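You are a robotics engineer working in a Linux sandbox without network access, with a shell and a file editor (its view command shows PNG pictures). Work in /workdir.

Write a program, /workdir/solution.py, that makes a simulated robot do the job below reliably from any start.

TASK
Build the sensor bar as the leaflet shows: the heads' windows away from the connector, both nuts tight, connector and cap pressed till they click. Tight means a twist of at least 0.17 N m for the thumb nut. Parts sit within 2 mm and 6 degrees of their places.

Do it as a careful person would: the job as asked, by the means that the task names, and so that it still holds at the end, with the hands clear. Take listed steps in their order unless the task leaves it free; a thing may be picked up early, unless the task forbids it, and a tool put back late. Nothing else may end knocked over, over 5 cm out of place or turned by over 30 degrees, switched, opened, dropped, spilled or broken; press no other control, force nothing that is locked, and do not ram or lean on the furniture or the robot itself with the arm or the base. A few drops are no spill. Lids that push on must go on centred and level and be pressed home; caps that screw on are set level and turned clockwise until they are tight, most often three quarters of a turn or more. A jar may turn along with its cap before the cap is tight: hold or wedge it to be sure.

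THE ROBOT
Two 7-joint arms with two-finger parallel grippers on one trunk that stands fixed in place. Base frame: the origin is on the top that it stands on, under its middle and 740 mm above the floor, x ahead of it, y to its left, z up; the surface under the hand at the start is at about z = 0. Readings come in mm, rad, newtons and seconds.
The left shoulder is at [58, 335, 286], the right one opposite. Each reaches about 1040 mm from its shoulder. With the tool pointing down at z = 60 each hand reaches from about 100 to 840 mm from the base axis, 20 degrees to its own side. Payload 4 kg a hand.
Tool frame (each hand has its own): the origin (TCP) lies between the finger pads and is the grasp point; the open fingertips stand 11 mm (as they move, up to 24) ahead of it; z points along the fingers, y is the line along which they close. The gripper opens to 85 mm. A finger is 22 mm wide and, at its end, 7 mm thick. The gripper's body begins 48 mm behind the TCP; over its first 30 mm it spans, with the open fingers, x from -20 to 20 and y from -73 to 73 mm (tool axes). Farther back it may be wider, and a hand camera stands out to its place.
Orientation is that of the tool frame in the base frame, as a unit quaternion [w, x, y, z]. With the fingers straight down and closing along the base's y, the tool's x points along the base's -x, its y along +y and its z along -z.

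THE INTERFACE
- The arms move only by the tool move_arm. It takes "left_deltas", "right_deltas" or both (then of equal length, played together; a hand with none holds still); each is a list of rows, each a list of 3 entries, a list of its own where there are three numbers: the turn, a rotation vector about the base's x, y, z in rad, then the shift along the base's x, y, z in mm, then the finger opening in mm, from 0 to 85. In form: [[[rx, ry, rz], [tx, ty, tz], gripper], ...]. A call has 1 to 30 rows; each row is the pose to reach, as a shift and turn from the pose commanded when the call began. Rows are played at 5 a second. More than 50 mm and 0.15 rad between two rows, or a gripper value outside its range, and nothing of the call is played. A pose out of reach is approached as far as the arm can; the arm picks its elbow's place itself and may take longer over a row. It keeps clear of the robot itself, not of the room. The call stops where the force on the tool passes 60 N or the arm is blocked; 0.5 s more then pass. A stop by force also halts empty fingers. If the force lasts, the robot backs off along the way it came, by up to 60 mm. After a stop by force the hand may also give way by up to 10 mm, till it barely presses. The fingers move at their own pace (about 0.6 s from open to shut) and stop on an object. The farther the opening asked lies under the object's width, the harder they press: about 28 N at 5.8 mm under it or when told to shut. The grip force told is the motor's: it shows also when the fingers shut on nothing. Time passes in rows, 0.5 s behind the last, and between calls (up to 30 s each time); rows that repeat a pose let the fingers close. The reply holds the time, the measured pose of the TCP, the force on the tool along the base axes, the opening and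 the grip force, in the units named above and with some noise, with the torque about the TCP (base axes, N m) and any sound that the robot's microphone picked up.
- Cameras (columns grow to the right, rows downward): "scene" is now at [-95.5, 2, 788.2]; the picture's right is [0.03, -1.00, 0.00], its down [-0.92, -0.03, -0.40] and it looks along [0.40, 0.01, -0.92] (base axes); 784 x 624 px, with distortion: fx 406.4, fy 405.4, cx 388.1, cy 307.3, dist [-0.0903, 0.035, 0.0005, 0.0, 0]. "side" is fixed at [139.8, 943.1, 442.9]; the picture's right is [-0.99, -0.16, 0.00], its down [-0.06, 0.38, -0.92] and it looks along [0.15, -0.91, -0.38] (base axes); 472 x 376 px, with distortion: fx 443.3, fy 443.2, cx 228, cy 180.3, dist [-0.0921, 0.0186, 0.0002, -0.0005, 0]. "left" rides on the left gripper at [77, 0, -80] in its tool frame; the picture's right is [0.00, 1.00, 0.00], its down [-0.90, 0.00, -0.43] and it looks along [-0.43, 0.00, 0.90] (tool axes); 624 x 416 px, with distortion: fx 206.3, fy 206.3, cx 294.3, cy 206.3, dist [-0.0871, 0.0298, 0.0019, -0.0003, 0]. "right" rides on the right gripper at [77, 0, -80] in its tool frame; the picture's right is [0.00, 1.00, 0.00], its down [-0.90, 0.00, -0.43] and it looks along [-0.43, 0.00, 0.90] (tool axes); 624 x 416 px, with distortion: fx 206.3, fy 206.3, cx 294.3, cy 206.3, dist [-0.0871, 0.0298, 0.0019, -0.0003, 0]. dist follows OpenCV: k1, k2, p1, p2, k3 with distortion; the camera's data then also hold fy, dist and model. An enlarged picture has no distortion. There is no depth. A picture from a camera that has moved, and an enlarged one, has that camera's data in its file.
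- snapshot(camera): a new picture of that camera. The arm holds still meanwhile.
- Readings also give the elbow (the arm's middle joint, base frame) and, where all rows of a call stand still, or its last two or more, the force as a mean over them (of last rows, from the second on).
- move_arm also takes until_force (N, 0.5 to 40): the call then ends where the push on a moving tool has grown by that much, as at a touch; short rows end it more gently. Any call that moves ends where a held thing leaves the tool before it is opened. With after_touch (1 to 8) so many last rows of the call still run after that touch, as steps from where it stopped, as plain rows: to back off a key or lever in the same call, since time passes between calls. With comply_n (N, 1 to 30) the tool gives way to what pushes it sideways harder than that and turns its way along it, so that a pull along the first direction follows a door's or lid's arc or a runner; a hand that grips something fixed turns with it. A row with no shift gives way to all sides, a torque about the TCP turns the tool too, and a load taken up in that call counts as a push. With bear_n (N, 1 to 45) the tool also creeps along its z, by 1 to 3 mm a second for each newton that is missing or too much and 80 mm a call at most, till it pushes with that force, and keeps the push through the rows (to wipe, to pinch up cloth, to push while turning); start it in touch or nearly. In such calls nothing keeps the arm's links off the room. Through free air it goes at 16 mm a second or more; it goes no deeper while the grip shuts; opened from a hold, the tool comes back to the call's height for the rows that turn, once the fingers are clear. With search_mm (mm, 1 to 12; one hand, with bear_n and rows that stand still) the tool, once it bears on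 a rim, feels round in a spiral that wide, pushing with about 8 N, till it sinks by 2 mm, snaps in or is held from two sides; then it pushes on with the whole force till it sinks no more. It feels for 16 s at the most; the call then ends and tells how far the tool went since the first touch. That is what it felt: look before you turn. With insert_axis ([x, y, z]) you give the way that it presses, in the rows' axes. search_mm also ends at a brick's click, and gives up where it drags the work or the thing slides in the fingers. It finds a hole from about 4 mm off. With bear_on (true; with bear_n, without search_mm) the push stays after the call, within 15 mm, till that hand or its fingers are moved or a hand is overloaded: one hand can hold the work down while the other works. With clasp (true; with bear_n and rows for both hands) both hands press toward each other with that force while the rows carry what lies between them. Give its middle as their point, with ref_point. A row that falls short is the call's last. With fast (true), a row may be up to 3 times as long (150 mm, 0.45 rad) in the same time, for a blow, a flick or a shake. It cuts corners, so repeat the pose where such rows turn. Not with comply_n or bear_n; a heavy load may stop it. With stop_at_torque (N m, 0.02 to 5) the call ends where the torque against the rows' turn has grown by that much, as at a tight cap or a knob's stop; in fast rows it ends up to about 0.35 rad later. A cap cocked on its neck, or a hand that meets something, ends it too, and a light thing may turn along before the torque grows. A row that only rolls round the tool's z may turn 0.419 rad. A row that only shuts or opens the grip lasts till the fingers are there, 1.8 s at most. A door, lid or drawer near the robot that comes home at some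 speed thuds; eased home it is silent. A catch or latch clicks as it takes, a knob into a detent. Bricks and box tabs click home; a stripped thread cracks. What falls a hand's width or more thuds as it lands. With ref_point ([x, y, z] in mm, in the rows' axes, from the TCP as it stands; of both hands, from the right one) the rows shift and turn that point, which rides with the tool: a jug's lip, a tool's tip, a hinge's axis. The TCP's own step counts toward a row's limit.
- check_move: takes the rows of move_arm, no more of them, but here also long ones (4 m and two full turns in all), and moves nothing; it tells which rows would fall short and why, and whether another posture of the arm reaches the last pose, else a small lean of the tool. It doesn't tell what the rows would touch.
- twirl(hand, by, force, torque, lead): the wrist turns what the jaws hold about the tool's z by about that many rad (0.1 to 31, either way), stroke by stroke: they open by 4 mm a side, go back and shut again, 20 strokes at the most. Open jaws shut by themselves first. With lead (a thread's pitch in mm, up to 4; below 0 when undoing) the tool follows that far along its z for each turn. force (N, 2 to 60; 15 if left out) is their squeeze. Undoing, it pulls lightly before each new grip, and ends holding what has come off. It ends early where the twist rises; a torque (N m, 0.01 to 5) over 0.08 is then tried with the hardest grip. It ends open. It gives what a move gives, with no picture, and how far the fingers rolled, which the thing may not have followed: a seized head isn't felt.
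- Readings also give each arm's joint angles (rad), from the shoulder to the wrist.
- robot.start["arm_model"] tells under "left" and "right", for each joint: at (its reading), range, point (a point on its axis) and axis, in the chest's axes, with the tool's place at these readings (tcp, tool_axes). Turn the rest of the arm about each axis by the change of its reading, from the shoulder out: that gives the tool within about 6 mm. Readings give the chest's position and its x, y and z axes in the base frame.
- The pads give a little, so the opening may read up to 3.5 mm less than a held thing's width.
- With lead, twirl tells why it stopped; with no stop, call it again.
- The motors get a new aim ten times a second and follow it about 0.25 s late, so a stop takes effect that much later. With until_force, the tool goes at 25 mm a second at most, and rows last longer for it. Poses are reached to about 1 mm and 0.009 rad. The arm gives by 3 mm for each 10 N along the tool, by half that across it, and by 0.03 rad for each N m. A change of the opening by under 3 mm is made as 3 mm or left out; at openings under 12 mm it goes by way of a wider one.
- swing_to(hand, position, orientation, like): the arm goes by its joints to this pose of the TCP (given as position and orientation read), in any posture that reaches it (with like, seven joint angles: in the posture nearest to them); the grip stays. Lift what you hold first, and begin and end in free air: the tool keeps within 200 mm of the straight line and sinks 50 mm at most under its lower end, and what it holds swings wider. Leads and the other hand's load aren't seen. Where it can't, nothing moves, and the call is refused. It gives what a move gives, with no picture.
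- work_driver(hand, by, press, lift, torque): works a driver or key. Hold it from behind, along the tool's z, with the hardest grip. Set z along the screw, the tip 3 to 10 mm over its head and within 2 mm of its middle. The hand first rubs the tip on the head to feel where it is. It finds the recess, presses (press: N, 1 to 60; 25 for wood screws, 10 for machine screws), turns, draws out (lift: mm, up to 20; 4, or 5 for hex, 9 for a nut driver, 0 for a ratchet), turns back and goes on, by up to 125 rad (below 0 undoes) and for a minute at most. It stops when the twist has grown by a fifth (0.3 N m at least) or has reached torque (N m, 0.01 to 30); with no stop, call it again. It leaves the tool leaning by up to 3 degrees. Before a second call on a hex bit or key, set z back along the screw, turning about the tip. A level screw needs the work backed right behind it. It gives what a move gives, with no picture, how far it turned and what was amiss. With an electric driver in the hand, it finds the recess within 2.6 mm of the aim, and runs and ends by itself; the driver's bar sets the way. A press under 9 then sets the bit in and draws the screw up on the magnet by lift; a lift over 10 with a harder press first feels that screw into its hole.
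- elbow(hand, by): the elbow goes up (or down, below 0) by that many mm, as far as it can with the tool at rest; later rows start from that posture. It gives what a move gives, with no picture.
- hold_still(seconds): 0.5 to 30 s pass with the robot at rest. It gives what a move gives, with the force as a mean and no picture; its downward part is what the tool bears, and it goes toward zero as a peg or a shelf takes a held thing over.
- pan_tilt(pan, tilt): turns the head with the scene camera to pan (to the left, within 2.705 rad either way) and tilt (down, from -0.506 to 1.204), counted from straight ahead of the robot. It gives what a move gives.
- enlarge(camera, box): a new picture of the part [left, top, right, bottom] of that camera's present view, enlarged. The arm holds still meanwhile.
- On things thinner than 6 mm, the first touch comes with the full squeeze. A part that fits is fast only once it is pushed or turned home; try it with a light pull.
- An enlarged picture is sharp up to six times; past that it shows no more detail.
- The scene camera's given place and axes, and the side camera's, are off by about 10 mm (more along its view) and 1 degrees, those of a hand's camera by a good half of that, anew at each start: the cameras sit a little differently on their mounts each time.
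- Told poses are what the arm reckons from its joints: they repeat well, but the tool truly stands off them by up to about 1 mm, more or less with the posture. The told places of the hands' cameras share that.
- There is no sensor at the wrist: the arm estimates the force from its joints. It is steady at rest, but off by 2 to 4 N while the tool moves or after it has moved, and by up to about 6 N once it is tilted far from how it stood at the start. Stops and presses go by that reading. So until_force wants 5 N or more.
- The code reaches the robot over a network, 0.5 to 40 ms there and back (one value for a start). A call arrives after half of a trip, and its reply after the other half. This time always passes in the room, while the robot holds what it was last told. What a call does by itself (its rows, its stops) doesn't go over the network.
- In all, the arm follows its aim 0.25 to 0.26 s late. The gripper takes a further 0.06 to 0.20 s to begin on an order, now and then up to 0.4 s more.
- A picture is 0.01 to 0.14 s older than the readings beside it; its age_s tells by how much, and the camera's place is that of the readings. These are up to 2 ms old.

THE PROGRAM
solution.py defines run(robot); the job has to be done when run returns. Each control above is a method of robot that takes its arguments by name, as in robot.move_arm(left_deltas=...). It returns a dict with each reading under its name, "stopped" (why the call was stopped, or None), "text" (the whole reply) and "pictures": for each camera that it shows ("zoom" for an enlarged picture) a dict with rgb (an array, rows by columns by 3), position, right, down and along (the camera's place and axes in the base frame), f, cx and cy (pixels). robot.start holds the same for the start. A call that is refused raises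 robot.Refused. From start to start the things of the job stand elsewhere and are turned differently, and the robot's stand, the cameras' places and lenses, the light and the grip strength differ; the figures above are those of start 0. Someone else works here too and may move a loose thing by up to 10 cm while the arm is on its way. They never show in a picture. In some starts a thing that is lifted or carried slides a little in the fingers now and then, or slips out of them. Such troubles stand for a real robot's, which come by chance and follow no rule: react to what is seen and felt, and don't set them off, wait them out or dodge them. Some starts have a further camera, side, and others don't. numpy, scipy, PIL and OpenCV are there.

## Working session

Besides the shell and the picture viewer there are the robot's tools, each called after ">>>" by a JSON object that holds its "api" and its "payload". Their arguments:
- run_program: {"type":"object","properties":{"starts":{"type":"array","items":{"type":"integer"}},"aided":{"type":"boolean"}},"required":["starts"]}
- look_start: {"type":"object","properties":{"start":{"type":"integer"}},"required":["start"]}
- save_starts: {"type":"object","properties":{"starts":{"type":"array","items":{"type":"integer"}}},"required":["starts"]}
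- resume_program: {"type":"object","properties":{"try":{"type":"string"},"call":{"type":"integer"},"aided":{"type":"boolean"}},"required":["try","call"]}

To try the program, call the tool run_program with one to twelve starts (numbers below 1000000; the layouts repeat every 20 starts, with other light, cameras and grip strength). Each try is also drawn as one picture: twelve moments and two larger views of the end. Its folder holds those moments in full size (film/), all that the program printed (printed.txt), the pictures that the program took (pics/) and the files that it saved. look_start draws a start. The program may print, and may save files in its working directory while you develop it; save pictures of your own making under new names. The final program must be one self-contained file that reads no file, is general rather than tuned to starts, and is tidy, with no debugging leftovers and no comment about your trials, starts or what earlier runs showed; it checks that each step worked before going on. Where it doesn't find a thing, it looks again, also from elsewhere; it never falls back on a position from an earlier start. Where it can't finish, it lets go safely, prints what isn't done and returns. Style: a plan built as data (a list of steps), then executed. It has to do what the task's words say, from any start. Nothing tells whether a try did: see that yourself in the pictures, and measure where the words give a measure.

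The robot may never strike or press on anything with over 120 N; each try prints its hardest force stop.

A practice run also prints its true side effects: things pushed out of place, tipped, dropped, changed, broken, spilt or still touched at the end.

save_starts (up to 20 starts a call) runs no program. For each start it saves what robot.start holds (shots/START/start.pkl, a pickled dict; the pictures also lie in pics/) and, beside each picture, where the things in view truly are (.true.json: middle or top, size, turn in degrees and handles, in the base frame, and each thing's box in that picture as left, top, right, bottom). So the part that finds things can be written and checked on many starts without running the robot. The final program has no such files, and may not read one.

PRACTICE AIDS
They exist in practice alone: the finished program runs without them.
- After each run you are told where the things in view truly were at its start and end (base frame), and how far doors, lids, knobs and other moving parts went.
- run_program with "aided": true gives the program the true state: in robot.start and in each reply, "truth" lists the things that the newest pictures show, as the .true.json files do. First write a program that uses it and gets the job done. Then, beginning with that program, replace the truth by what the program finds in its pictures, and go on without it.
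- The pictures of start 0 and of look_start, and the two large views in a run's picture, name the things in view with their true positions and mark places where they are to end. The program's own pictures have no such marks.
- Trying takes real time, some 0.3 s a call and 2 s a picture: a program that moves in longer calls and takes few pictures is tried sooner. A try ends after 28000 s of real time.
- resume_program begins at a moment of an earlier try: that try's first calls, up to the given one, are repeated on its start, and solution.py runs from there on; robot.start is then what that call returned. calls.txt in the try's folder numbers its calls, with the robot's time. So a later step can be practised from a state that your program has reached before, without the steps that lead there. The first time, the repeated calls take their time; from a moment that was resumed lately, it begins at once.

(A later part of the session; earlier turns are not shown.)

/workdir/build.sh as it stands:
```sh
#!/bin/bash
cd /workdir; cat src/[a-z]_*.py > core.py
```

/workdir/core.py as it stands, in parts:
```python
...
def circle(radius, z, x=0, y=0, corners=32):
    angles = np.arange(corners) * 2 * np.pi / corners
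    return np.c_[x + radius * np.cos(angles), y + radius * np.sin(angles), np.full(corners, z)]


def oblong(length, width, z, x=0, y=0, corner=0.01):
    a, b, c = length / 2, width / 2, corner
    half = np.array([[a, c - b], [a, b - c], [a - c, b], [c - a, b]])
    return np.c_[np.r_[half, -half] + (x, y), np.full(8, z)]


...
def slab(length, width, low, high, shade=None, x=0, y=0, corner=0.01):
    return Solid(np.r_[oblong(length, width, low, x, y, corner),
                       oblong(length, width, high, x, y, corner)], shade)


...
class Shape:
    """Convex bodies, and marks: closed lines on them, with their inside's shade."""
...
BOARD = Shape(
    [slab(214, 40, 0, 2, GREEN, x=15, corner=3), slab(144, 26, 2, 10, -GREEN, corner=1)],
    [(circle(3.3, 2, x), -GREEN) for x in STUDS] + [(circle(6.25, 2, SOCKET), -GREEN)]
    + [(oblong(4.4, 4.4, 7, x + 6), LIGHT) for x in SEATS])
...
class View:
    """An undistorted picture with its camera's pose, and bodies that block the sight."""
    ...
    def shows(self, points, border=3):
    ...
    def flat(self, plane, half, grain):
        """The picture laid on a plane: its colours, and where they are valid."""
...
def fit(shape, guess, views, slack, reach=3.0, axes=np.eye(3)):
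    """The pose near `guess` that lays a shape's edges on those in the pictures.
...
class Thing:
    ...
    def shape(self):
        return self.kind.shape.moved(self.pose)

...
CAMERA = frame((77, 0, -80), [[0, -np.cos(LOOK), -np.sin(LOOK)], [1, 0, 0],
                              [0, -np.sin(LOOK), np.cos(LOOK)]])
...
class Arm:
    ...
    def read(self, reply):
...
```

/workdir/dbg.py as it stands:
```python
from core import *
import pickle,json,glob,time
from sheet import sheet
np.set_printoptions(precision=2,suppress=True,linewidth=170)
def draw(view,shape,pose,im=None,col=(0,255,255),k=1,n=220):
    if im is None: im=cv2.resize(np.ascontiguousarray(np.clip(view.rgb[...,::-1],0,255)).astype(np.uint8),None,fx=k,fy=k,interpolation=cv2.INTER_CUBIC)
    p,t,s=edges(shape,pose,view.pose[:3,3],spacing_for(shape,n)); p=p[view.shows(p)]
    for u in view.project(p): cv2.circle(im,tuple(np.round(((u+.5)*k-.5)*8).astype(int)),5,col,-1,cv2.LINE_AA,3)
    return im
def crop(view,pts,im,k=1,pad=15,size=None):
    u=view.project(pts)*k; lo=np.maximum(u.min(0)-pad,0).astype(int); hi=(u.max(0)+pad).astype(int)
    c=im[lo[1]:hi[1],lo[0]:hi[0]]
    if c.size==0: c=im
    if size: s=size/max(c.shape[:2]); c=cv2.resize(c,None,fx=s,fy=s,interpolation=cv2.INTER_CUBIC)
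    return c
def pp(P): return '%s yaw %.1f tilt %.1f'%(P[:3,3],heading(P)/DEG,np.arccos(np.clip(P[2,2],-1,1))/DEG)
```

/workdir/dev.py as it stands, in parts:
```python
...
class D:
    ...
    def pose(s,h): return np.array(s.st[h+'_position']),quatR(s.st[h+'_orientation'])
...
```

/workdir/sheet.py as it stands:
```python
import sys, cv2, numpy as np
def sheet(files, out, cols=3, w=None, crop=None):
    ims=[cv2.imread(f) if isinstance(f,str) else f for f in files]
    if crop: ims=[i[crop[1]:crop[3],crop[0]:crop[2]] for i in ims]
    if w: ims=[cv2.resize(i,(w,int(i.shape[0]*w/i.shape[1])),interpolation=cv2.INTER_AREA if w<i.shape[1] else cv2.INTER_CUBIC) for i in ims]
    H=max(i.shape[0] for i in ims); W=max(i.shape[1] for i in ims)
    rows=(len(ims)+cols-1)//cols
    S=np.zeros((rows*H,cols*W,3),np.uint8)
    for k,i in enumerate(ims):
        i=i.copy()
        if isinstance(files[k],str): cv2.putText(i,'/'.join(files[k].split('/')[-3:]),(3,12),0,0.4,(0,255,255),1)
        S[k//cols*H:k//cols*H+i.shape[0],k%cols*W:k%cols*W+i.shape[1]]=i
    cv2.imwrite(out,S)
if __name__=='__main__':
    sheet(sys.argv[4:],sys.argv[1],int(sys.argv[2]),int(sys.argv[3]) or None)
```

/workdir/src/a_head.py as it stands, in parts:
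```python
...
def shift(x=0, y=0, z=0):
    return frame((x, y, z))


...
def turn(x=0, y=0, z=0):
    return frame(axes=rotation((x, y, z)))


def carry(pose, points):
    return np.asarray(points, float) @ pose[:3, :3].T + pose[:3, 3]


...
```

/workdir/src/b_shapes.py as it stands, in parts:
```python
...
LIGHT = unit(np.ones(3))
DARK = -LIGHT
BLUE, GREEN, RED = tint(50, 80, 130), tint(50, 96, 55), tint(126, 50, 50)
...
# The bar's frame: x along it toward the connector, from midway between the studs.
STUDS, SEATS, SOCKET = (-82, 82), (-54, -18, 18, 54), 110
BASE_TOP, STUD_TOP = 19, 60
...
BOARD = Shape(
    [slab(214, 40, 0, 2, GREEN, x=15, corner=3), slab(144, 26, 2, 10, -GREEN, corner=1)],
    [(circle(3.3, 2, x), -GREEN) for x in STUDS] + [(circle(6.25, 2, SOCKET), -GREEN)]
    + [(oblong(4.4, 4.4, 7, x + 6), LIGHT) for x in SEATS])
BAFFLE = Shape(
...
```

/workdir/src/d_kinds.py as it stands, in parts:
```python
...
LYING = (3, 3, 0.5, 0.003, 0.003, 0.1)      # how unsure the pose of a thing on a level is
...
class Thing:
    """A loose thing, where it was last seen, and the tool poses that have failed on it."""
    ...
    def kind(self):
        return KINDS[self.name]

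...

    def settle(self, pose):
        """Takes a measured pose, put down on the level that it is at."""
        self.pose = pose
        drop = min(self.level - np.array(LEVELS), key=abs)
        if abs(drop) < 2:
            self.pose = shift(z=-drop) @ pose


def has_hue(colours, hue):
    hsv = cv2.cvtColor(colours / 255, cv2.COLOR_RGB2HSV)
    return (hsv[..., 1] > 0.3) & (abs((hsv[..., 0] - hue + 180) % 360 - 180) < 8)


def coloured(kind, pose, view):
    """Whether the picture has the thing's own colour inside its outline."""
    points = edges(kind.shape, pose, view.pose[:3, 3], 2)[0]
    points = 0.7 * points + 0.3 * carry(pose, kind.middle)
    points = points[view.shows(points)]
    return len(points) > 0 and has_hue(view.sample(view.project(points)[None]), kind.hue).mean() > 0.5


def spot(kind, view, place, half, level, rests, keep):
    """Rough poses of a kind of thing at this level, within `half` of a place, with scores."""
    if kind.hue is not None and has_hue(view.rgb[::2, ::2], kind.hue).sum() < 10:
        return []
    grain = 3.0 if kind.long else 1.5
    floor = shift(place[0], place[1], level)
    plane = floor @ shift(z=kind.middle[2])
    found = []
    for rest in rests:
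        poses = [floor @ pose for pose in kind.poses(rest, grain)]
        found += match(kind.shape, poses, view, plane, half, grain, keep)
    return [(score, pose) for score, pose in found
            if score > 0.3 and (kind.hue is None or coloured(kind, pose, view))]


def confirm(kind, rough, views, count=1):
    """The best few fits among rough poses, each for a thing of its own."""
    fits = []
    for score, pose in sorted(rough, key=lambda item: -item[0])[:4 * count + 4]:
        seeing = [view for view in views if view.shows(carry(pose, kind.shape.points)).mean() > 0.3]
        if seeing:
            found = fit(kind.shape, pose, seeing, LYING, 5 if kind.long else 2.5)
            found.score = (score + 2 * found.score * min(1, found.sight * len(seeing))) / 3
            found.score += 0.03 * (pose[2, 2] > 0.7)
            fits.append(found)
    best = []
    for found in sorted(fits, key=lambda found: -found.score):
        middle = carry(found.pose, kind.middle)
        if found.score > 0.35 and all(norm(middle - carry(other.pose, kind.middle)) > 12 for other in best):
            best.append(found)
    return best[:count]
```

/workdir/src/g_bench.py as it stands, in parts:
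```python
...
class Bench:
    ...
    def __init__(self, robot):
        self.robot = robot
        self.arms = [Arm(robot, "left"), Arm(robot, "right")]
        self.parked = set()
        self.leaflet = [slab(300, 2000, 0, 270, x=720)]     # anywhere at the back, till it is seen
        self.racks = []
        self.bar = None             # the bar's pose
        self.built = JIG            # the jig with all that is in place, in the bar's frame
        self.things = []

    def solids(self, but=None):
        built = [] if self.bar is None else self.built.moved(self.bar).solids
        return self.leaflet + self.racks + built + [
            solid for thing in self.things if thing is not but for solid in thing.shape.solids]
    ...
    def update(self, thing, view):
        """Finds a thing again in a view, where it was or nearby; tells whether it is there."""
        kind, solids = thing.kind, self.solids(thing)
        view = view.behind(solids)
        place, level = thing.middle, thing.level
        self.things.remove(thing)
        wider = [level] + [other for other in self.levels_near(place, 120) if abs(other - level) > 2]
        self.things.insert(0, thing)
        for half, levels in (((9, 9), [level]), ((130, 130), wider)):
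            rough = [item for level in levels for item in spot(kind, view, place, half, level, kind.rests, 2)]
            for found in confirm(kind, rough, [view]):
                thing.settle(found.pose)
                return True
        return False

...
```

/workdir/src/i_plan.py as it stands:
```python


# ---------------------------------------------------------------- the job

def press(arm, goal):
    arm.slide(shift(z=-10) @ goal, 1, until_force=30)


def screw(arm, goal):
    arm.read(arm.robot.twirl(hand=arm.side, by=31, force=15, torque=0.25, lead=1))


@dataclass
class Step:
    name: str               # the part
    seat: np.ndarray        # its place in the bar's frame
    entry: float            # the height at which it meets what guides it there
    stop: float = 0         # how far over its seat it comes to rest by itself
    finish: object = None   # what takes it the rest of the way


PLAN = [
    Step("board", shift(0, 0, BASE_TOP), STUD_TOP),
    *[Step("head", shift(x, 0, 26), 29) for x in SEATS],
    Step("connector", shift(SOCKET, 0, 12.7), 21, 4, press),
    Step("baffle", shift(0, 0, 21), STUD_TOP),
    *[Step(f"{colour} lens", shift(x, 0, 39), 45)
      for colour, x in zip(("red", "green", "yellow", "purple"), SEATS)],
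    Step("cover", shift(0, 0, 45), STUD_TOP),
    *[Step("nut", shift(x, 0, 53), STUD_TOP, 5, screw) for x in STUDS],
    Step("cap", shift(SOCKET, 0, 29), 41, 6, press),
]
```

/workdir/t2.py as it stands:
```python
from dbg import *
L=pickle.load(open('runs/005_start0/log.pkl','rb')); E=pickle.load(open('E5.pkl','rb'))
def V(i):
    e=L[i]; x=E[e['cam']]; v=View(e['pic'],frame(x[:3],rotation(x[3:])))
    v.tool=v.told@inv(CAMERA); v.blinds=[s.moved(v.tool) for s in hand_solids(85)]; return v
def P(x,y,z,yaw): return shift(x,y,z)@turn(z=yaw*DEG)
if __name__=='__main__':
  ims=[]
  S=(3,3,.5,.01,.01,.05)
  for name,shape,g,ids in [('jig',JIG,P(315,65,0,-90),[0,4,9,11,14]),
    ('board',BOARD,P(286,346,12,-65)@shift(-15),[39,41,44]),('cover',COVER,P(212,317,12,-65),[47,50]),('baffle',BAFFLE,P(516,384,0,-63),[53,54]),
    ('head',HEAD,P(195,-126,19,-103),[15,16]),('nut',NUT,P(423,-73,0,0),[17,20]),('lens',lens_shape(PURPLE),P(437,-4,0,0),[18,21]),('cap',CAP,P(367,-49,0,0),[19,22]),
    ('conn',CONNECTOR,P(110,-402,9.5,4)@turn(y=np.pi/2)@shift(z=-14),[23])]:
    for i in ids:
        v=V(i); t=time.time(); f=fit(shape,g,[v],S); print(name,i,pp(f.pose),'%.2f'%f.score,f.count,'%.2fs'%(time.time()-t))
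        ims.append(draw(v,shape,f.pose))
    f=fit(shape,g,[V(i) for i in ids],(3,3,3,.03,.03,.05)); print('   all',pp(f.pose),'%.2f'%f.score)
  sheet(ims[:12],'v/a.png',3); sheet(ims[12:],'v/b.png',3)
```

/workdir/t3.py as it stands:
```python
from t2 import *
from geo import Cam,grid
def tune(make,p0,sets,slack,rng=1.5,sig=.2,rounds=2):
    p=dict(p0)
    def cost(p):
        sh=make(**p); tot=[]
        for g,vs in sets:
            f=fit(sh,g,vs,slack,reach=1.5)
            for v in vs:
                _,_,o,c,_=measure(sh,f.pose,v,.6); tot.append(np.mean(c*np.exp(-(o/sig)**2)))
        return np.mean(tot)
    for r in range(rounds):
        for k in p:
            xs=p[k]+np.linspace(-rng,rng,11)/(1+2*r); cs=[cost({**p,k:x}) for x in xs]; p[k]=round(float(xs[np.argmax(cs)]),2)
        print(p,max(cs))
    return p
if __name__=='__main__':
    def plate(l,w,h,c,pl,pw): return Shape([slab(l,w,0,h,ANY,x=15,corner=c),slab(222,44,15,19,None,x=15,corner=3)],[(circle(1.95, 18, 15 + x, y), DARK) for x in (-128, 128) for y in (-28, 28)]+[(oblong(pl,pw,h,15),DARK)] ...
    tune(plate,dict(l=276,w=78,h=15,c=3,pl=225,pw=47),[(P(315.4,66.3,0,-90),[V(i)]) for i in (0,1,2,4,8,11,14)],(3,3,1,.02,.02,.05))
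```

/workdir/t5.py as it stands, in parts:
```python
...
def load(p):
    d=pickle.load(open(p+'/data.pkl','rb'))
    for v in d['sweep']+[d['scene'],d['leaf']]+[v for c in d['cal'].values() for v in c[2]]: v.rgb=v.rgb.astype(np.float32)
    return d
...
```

View /workdir/v/a.png

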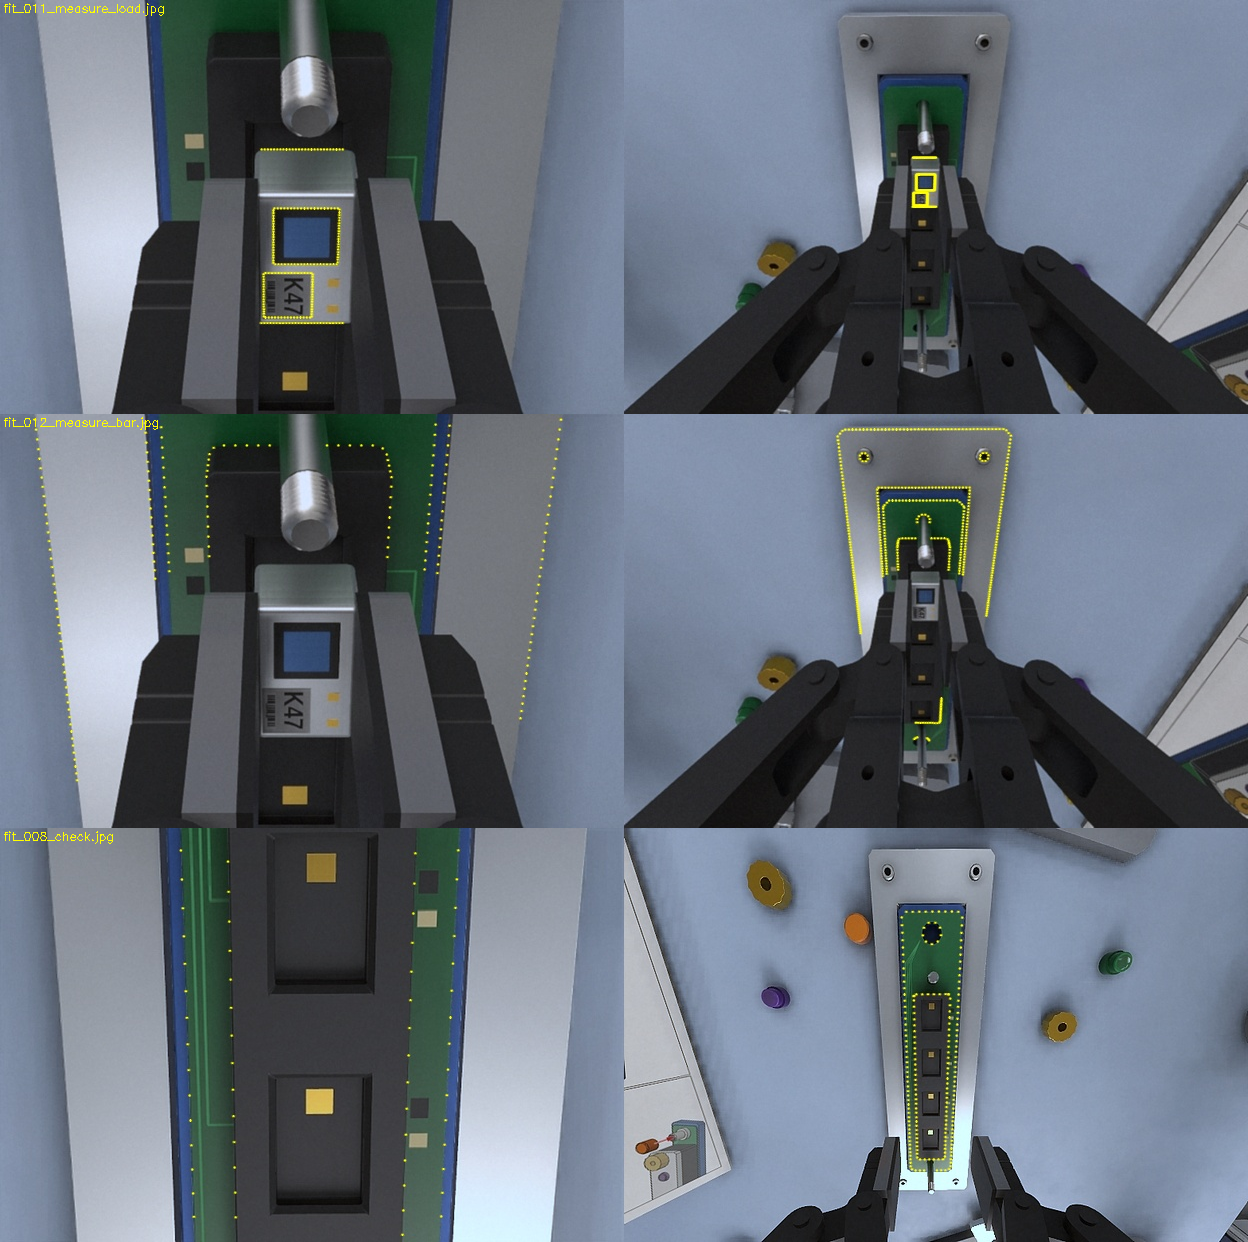

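```bash
cd /workdir; ls runs/012_start0/pics | tail -32 | tr '\n' ' '; cat runs/012_start0/pics/$(ls runs/012_start0/pics | grep json | tail -1); tail -50 runs/012_start0/calls.txt | head -12
```

```text
112_zoom.json 112_zoom.png 120_zoom.json 120_zoom.png 121_zoom.json 121_zoom.png 132_zoom.json 132_zoom.png 133_zoom.json 133_zoom.png 136_zoom.json 136_zoom.png 138_zoom.json 138_zoom.png 145_zoom.json 145_zoom.png 147_zoom.json 147_zoom.png 148_zoom.json 148_zoom.png 154_zoom.json 154_zoom.png 157_zoom.json 157_zoom.png 158_zoom.json 158_zoom.png 164_zoom.json 164_zoom.png 166_zoom.json 166_zoom.png 167_zoom.json 167_zoom.png {"position": [315.2, 198.8, 150.2], "right": [1.0, -0.0103, 0.0005], "down": [-0.0095, -0.9023, 0.4309], "along": [-0.004, -0.4309, -0.9024], "f": 281.0, "cx": 293.6, "cy": 111.3, "age_s": 0.022}96 256.7 s move_arm
97 257.8 s move_arm
98 257.8 s enlarge
99 257.9 s enlarge
100 260.7 s swing_to
101 263.3 s swing_to
102 265.9 s swing_to
103 268.4 s swing_to
104 271.3 s swing_to
105 274.0 s swing_to
106 276.7 s swing_to
107 279.4 s swing_to
```

```bash
cd /workdir; export OMP_NUM_THREADS=1; cat >> dbg.py <<'E'
def state(run,k): return pickle.load(open(glob.glob(f'/workdir/runs/{run}*/state_{k}.pkl')[0],'rb'))[0]
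def pv(run,n,arm):
    f=glob.glob(f'/workdir/runs/{run}*/pics/{n:03d}_zoom.json')[0]; p=json.load(open(f)); p['rgb']=cv2.imread(f[:-4]+'png')[...,::-1]
    v=View(p,arm.mount_error,arm.gains); v.tool=v.told@inv(CAMERA); return v
def flatim(v,plane,half,grain,tick=5,gain=1):
    im=np.ascontiguousarray(np.clip(v.flat(plane,half,grain)[0]*gain,0,255).astype(np.uint8)[::-1,:,::-1]); h,w=im.shape[:2]
    for x in np.arange(-int(half[0]/tick),int(half[0]/tick)+1)*tick:
        for y in np.arange(-int(half[1]/tick),int(half[1]/tick)+1)*tick:
            cv2.circle(im,(int(round(w//2+x/grain)),int(round(h//2-y/grain))),1 if x or y else 2,(0,255,255),-1)
    return im
E
ls runs/012_start0/pics | grep zoom.png | tr '\n' ' '
cat > t15.py <<'E'
from dbg import *
b=state('012',1); R=b.arms[1]
ns=sorted(int(f.split('/')[-1][:3]) for f in glob.glob('runs/012*/pics/*_zoom.json'))
print(ns)
vs=[pv('012',n,R) for n in ns if 112<=n<=121]
f=fit(BOARD,b.bar@shift(0,0,19),vs[-2:],(2,2,2,.02,.02,.02)); print(pp(f.pose))
ims=[flatim(vs[-2],f.pose@shift(0,0,z),(36,14),.06,1,2) for z in (10,7)]
sheet(ims,'v/a.png',1)
E
python3 t15.py
```

```text
009_zoom.png 013_zoom.png 016_zoom.png 018_zoom.png 021_zoom.png 023_zoom.png 026_zoom.png 029_zoom.png 031_zoom.png 034_zoom.png 036_zoom.png 045_zoom.png 048_zoom.png 051_zoom.png 053_zoom.png 055_zoom.png 058_zoom.png 061_zoom.png 063_zoom.png 066_zoom.png 068_zoom.png 072_zoom.png 073_zoom.png 077_zoom.png 079_zoom.png 085_zoom.png 096_zoom.png 097_zoom.png 100_zoom.png 103_zoom.png 109_zoom.png 111_zoom.png 112_zoom.png 120_zoom.png 121_zoom.png 132_zoom.png 133_zoom.png 136_zoom.png 138_zoom.png 145_zoom.png 147_zoom.png 148_zoom.png 154_zoom.png 157_zoom.png 158_zoom.png 164_zoom.png 166_zoom.png 167_zoom.png [9, 13, 16, 18, 21, 23, 26, 29, 31,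 34, 36, 45, 48, 51, 53, 55, 58, 61, 63, 66, 68, 72, 73, 77, 79, 85, 96, 97, 100, 103, 109, 111, 112, 120, 121, 132, 133, 136, 138, 145, 147, 148, 154, 157, 158, 164, 166, 167]
[315.13  66.21  19.48] yaw -89.8 tilt 0.2
```

View /workdir/v/a.png

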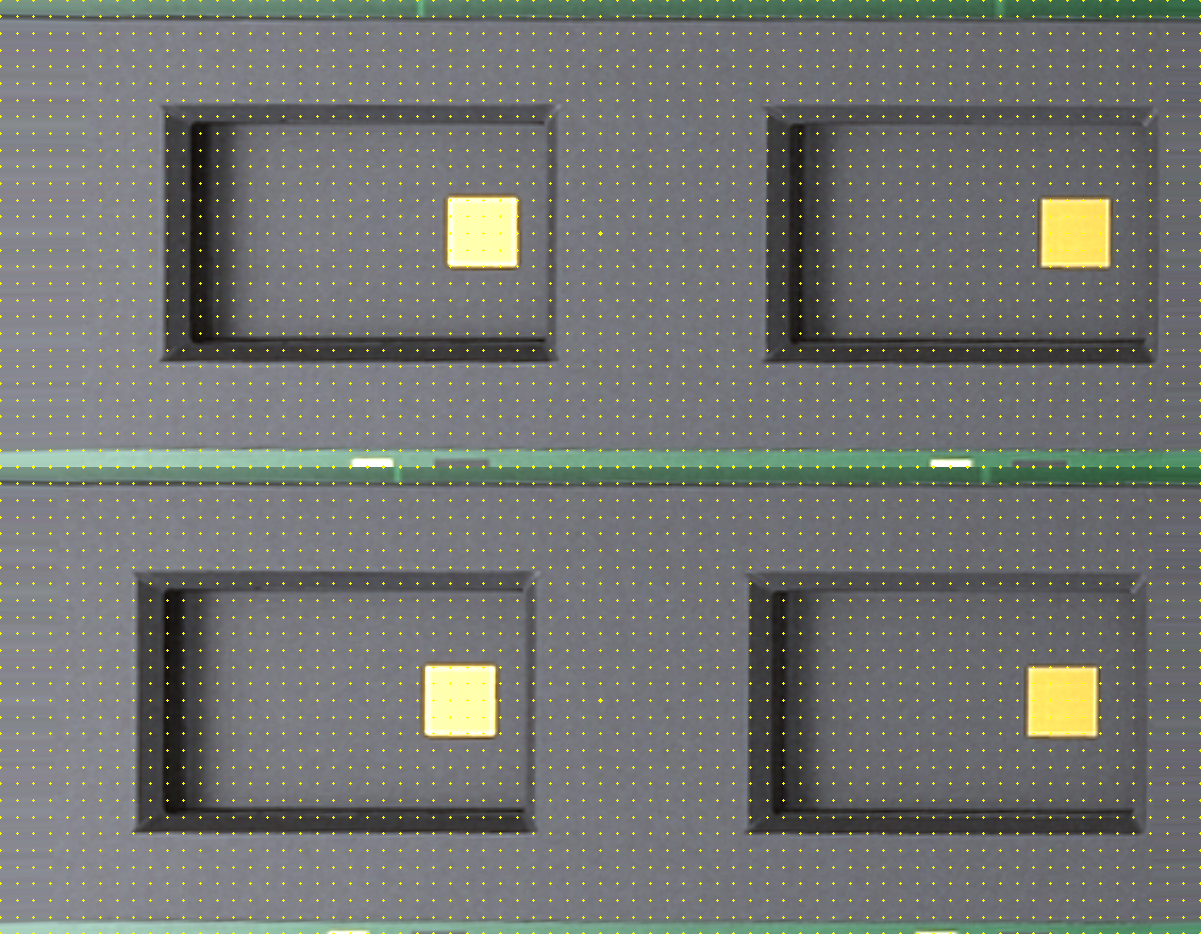

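```bash
cd /workdir; export OMP_NUM_THREADS=1; cat > t15.py <<'E'
from t3 import *
b=state('012',1); R=b.arms[1]
def board(d,l,w,sl,sx,sw,h): return Shape([slab(214, 40, 0, 2, GREEN, x=15, corner=3), slab(sl, sw, 2, h, -GREEN, x=sx,corner=1)],
    [(circle(3.3, 2, x), -GREEN) for x in STUDS] + [(circle(6.25, 2, SOCKET), -GREEN)]+ [(oblong(l, w, h, x + d), DARK) for x in SEATS])
S=[(b.bar@shift(0,0,19),[pv('012',n,R) for n in (120,121)]),(P(286,346,12,-65)@shift(-15),[V(i) for i in (39,41,44)]),(shift(109.4,196.8)@turn(z=-45.1*DEG),[pv('012',n,R) for n in (97,100,103)])]
for s in S: tune(board,dict(d=3.6,l=23.6,w=15.4,sl=144,sx=0,sw=26,h=10),[s],(2,2,1,.02,.02,.02),rng=1)
E
python3 t15.py
```

```text
{'d': 3.6, 'l': 23.4, 'w': 15.4, 'sl': 143.6, 'sx': 0.0, 'sw': 26.0, 'h': 10.0} 0.5166746745936692
{'d': 3.53, 'l': 23.4, 'w': 15.4, 'sl': 143.67, 'sx': 0.0, 'sw': 26.0, 'h': 9.8} 0.5178683672993573
{'d': 4.2, 'l': 23.4, 'w': 15.4, 'sl': 143.4, 'sx': 0.0, 'sw': 26.0, 'h': 10.4} 0.5112883846071969
{'d': 4.07, 'l': 23.4, 'w': 15.33, 'sl': 143.6, 'sx': 0.07, 'sw': 26.0, 'h': 10.47} 0.5195633442399598
{'d': 4.0, 'l': 23.2, 'w': 15.6, 'sl': 143.6, 'sx': 0.0, 'sw': 26.0, 'h': 10.4} 0.466244332419337
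{'d': 4.0, 'l': 23.2, 'w': 15.53, 'sl': 143.27, 'sx': 0.0, 'sw': 26.0, 'h': 10.4} 0.4690805819039158
```

```bash
cd /workdir/src; python3 - <<'E'
s=open('b_shapes.py').read()
s=s.replace("slab(144, 26, 2, 10, -GREEN, corner=1)","slab(143.6, 26, 2, 10.3, -GREEN, corner=1)")
s=s.replace("[(oblong(4.4, 4.4, 7, x + 6), LIGHT) for x in SEATS]","[(oblong(23.4, 15.4, 10.3, x), DARK) for x in POCKETS]")
s=s.replace("STUDS, SEATS, SOCKET = (-82, 82), (-54, -18, 18, 54), 110","STUDS, SEATS, POCKETS, SOCKET = (-82, 82), (-54, -18, 18, 54), (-50, -14, 22, 58), 110")
open('b_shapes.py','w').write(s)
s=open('i_plan.py').read()
s=s.replace("29) for x in SEATS]","29) for x in POCKETS]")
open('i_plan.py','w').write(s)
s=open('d_kinds.py').read()
a=s.index('    def settle('); b=s.index('def has_hue')
s=s[:a].rstrip()+'\n\n\n'+s[b:]
s=s.replace('''            if score > 0.3 and (kind.hue is None or coloured(kind, pose, view))]''','''            if score > 0.3 and view.shows(carry(pose, [kind.middle]))[0]
            and (kind.hue is None or coloured(kind, pose, view))]''')
s=s.replace('''            found = fit(kind.shape, pose, seeing, LYING, 5 if kind.long else 2.5)
''','''            found = fit(kind.shape, pose, seeing, (3, 3, 0.5, 0, 0, 0.1), 5 if kind.long else 2.5)
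            found.pose[2, 3] = pose[2, 3]
''')
open('d_kinds.py','w').write(s)
s=open('g_bench.py').read()
s=s.replace('''        things = []
        for found in confirm(kind, rough, [view for view, _ in views], count):
            things.append(Thing(name, found.pose))
            things[-1].settle(found.pose)
''','''        things = [Thing(name, found.pose) for found in confirm(kind, rough, [view for view, _ in views], count)]
''').replace("thing.settle(found.pose)","thing.pose = found.pose")
open('g_bench.py','w').write(s)
E
cd ..; ./build.sh
```

```text
(no output)
```

>>> {"api": "run_program", "payload": {"starts": [0]}}

```text
start 0: the program ran to its end; ended at 241 s after 87 calls; force stops 0; side effects: none; picture: runs/013_start0/film.png
truly, at the start (base frame, mm): circuit board middle [286.0, 346.0, 17.0], turned -65.0 degrees; light baffle middle [516.0, 384.0, 12.0], turned -63.0 degrees; cover plate middle [212.0, 317.0, 16.0], turned -65.0 degrees; sensor head middle [195.0, -126.0, 24.0], turned -103.0 degrees; red lens middle [459.0, -377.0, 8.0], turned -130.0 degrees; sensor head middle [184.0, -174.0, 24.0], turned -103.0 degrees; green lens middle [176.0, -27.0, 8.0], turned 98.0 degrees; sensor head middle [172.0, -223.0, 24.0], turned -103.0 degrees; yellow lens middle [466.0, -155.0, 8.0], turned 59.0 degrees; sensor head middle [161.0, -272.0, 24.0], turned -103.0 degrees; purple lens middle [437.0, -4.0, 8.0], turned -10.0 degrees; thumb nut middle [209.0, 19.0, 7.0], turned -9.0 degrees; thumb nut middle [423.0, -73.0, 7.0], turned 135.0 degrees; round connector middle [110.0, -402.0, 10.0], turned 4.0 degrees; connector cap middle [367.0, -49.0, 7.0], turned 179.0 degrees; leaflet middle [611.0, -48.0, 133.0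], turned -94.0 degrees
truly, at the end (base frame, mm): circuit board middle [218.0, 111.0, 12.0], turned -75.0 degrees; light baffle middle [516.0, 384.0, 12.0], turned -63.0 degrees; cover plate middle [212.0, 317.0, 16.0], turned -65.0 degrees; sensor head middle [195.0, -126.0, 24.0], turned -103.0 degrees; red lens middle [459.0, -377.0, 8.0], turned -130.0 degrees; sensor head middle [184.0, -174.0, 24.0], turned -103.0 degrees; green lens middle [176.0, -27.0, 8.0], turned 98.0 degrees; sensor head middle [172.0, -223.0, 24.0], turned -103.0 degrees; yellow lens middle [466.0, -155.0, 8.0], turned 59.0 degrees; sensor head middle [161.0, -272.0, 24.0], turned -103.0 degrees; purple lens middle [437.0, -4.0, 8.0], turned -10.0 degrees; thumb nut middle [209.0, 19.0, 7.0], turned -9.0 degrees; thumb nut middle [423.0, -73.0, 7.0], turned 135.0 degrees; round connector middle [110.0, -402.0, 10.0], turned 4.0 degrees; connector cap middle [367.0, -49.0, 7.0], turned 179.0 degrees; bar base middle [315.0, 50.0, 34.0], turned -90.0 degrees
Trouble('the board has slipped out of the fingers')
```

```bash
cd /workdir; cut -c1-330 runs/013_start0/log.txt | sed -n '14,62p'
```

```text
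  27s c23       swing_to left  [460.5 215.5 349.4] F [-1.1 -1.1  1. ] op 85.1 t 67.3  
  29s c25       swing_to left  [459.8 515.9 349.8] F [ 1.5 -1.6  2.1] op 85.1 t 70.1  
  30s c27       swing_to left  [199.6 515.7 350.5] F [1.2 0.  1.3] op 85.1 t 72.3  
  31s c29       swing_to left  [-88.9 705.5 233.6] F [ 0.1 -1.7  1.7] op 85.1 t 75.6  
  32s c30       swing_to right  [ 205.6 -722.1  214.5] F [-0.8 -0.4  0. ] op 85.1 t 78.3  
  33s c31       swing_to right  [ 443.4 -531.   193.7] F [-0.8  0.7  0.3] op 85.1 t 80.8  
  34s c32       swing_to right  [ 491.9 -219.5  171.7] F [-1.2  0.7  1.6] op 85.1 t 83.3  
  35s c33       swing_to right  [313.9  51.1 150.2] F [0.9 0.8 0.9] op 85.1 t 85.8  
  39s c35       swing_to right  [314.   90.5 169.8] F [-0.4  0.5 -0.2] op 85.1 t 100.2  
  43s c37       swing_to right  [314.8 -29.  130.3] F [ 0.3  2.  -0.4] op 85.1 t 115.0  
  44s c39       swing_to right  [314.4  50.8 169.7] F [-1.4 -1.6 -1.4] op 85.1 t 117.6  
  45s c41       swing_to right  [314.3 130.9 130.5] F [-0.7 -0.8  1.3] op 85.1 t 119.4  
  47s c43       swing_to right  [313.9  10.3 170.1] F [0.6 0.9 1.3] op 85.1 t 124.4  
  50s c44 calibrate right [-6.47 -1.64 -2.82] [315.61  65.81   0.  ] yaw -89.9 tilt 0.0
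  52s c45       swing_to right  [200.1 -84.5 349.5] F [0.2 1.5 0.7] op 85.1 t 131.7  
  53s c47       swing_to right  [460.4 -84.1 349.5] F [-1.1 -0.1  0.1] op 85.1 t 134.0  
  55s c49       swing_to right  [ 460.  -384.5  349.6] F [ 0.5  1.7 -0.5] op 85.1 t 141.8  
  57s c51       swing_to right  [ 199.3 -384.7  349.8] F [0.9 0.4 0.2] op 85.1 t 144.2  
  59s c52 search baffle [513.22 384.21   0.  ] yaw 117.0 tilt 0.0
  62s c52 search board [277.22 361.    12.  ] yaw -65.3 tilt 0.0
  64s c52 search cover [208.37 318.88  12.  ] yaw 114.8 tilt 0.0
  66s c52 search tray [ 237.33 -212.21    0.  ] yaw -103.2 tilt 0.0
  69s c52 search head [ 184.29 -173.85   19.  ] yaw -103.4 tilt 0.0; [ 195.79 -124.89   19.  ] yaw -103.8 tilt 0.0; [ 161.37 -271.02   19.  ] yaw -104.2 tilt 0.0; [ 172.86 -222.42   19.  ] yaw -103.2 tilt 0.0
  70s c52 search red lens [ 459.46 -376.27    0.  ] yaw 3.9 tilt 0.0
  73s c52 search green lens [175.19 -26.05  16.  ] yaw -0.6 tilt 180.0
  75s c52 search yellow lens [ 466.83 -154.25    0.  ] yaw 0.4 tilt 0.0
  76s c52 search purple lens [436.48  -3.15  16.  ] yaw -1.0 tilt 180.0
  80s c52 search nut [424.57 -72.23   0.  ] yaw -0.4 tilt 0.0; [209.99  19.8    0.  ] yaw -2.1 tilt 0.0
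  82s c52 search cap [368.2  -48.25   0.  ] yaw -4.4 tilt 0.0
  87s c52 search connector [ 124.57 -400.2     9.5 ] yaw -84.5 tilt 90.0
  87s c52 == saved 0
  87s c52 STEP 0 board
  94s c53       swing_to right  [ 444.3 -137.2  355.6] F [0.1 0.8 0.8] op 85.1 t 178.2  
  95s c54       swing_to right  [238.7 303.  180.1] F [-0.5 -0.9  1.3] op 85.1 t 182.1  
  96s c55 update cover True [212.11 318.18  12.  ] yaw 114.8 tilt 0.0
  96s c55 update board True [280.95 360.83  12.  ] yaw -65.2 tilt 0.0
  97s c56 update board True [280.61 360.91  12.  ] yaw -65.2 tilt 0.0
  97s c56 choose_grasp board right [283.2  355.29  41.36] yaw -65.2 tilt 165.0 w 26.0 op 36.0 cost -2.2 final False
 101s c57       swing_to right  [287.2 346.8 145.6] F [ 0.3 -1.7 -0.1] op 85.1 t 198.1  
 102s c58       move_arm right  [287.3 347.3 145.4] F [ 0.4 -2.4 -0.1] op 36.3 t 199.4  
 103s c60       move_arm right {'until_force': 12} [286.1 346.9  74.2] F [-0.4 -0.3  1.1] op 36.3 t 203.0  
 104s c61    fit 1 take score 0.79 sight 1.00 [-0.25  0.05  0.32] [0.08 0.09 0.01]
 104s c62       move_arm right {'until_force': 8} [284.8 349.8  61.3] F [ 0.3 -1.4  0.8] op 36.3 t 204.4  
 105s c63       move_arm right {'until_force': 8} [281.9 354.9  40.5] F [ 0.8 -1.3  0.5] op 36.3 t 206.3  
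 105s c64       move_arm right  [281.9 354.9  40.6] F [ 0.7 -1.5  0.7] op 25.9 t 207.6  
 106s c65       move_arm right  [282.2 355.1 140.6] F [-0.9  0.4 -0.2] op 25.9 t 209.1  
 107s c66    fit 2 measure_load score 0.70 sight 0.74 [ 0.02 -0.04 -0.08] [-0.12  0.23 -0.09]
 107s c66 measure_load [ -1.89   0.09 -29.93] yaw -179.7 tilt 15.0
 109s c67       swing_to right  [241.8 292.6 159.7] F [ 0.4  0.2 -0.1] op 25.9 t 211.1  
```

View /workdir/runs/013_start0/film.png

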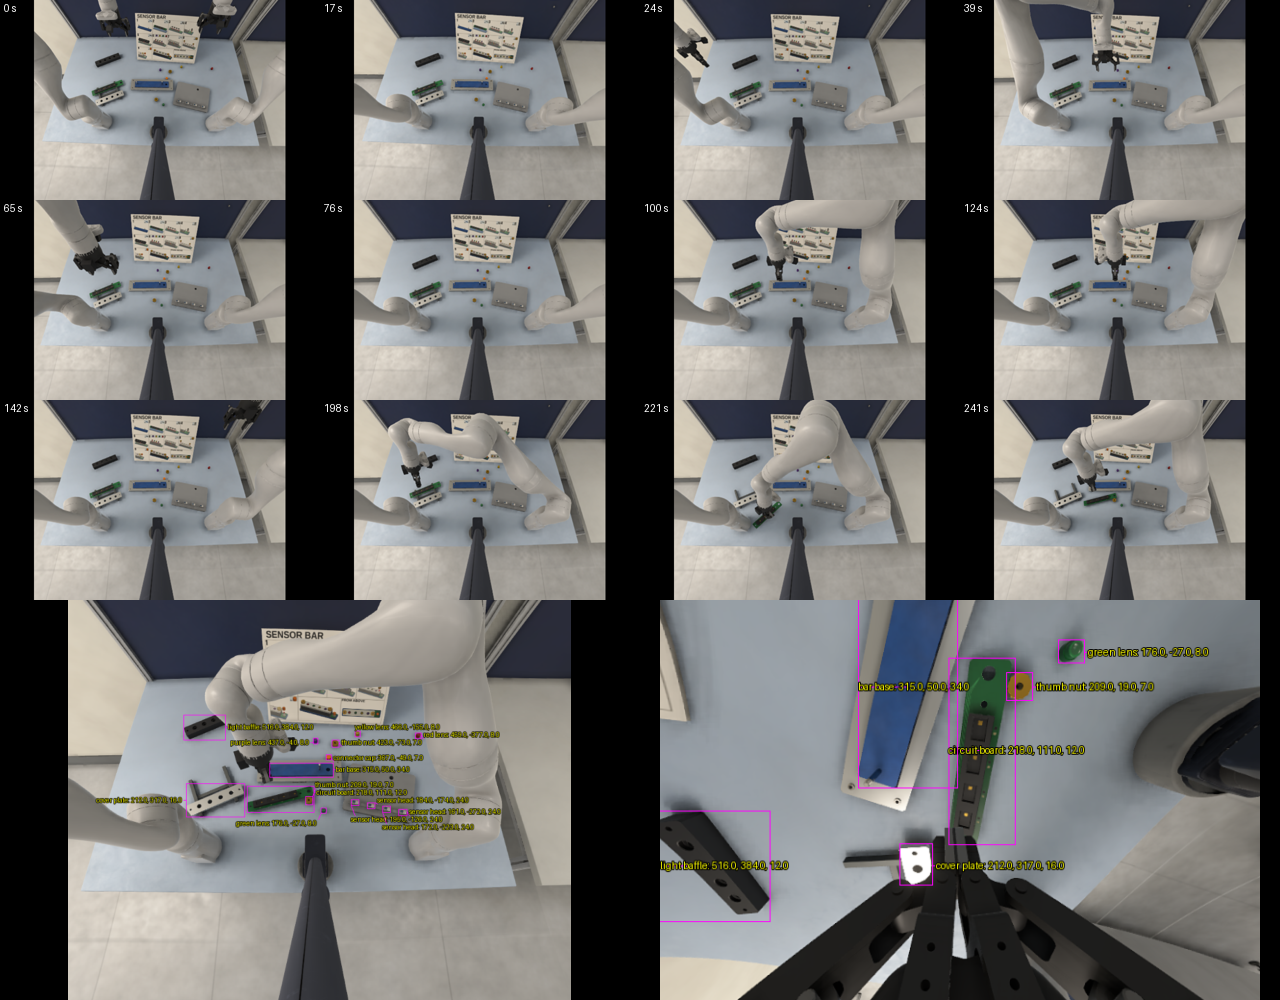

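```bash
cd /workdir; cut -c1-530 runs/013_start0/log.txt | sed -n '63,95p'
```

```text
 110s c68       swing_to right  [123.6 155.2 142.1] F [0.5 0.3 0.8] op 25.9 t 213.4  
 111s c69       swing_to right  [113.5 192.  129.5] F [ 0.3 -0.4 -0.6] op 25.9 t 214.4  
 113s c70       move_arm right {'until_force': 12} [112.9 191.9  41.7] F [-0.8  0.1 -0.7] op 25.9 t 218.6  
 114s c71       move_arm right {'until_force': 5} [112.9 192.5  28.4] F [-0.7  0.4  1.8] op 25.9 t 220.9  
 115s c72       move_arm right  [112.9 192.3  27.4] F [-0.2  0.2  0.3] op 35.5 t 222.1  
 115s c73       move_arm right  [118.4 186.2  56.6] F [1.2 1.3 0. ] op 35.5 t 223.6  
 115s c74       move_arm right  [118.8 186.5 116.7] F [ 0.4 -1.   0.2] op 35.5 t 224.9  
 116s c75       swing_to right  [164.6 141.4 168.7] F [ 0.7  0.7 -0.7] op 35.5 t 226.7  
 117s c76 update cover True [212.56 319.85  12.  ] yaw 114.7 tilt 0.0
 117s c76 update nut True [210.19  19.9    0.  ] yaw 1.7 tilt 0.0
 117s c76 update board True [109.86 197.47   0.  ] yaw -44.8 tilt 0.0
 118s c77 update board True [109.  197.1   0. ] yaw -44.8 tilt 0.0
 118s c77 choose_grasp board right [109.   197.1   27.33] yaw -44.8 tilt 180.0 w 26.0 op 36.0 cost -7.8 final True
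 119s c78       swing_to right  [108.8 197.3 131.5] F [-0.3 -0.1  0.8] op 35.5 t 229.0  
 119s c79       move_arm right  [109.2 197.4 132.2] F [-0.4  0.2  0.6] op 35.5 t 229.9  
 121s c81       move_arm right {'until_force': 12} [108.7 196.4  62.2] F [-0.1  0.8  0.8] op 35.5 t 233.4  
 121s c82    fit 3 take score 0.76 sight 0.99 [0.32 0.01 0.33] [ 0.04  0.06 -0.02]
 122s c83       move_arm right {'until_force': 8} [108.7 196.5  49.3] F [0.3 1.  0.3] op 35.5 t 234.8  
 122s c84       move_arm right {'until_force': 8} [108.7 196.8  27.5] F [ 1.3  2.3 -0.7] op 35.5 t 236.8  
 123s c85       move_arm right  [108.7 196.9  27.6] F [1.4 2.6 3.4] op 25.9 t 237.9  
 124s c86       move_arm right  [108.9 196.3 127.8] F [-0.9  1.6  0.4] op 25.9 t 239.4  
 125s c87       swing_to right  [237.5 135.1 143.6] F [ 4.7 -0.2  0.4] op 0.0 t 240.9 stopped (right hand): the held thing left the tool; the commanded pose is now the measured one heard: thud | stopped (right hand): the held thing left the tool; the commanded pose is now the measured one
 125s c87 !! line_up the board has slipped out of the fingers
 125s c87 !! put_in the board has slipped out of the fingers
 125s c87 Traceback (most recent call last):
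  File "solution.py", line 8, in run
    log('STEP',i,step.name); b.do(step); save(b,i+1)
                             ~~~~^^^^^^
  File "/workdir/core.py", line 1440, in do
    goal = self.put_in(arm, step)
  File "/workdir/harness.py", line 28, in g
    try: r=f(self,*a,**k)
           ~^^^^^^^^^^^^^
```

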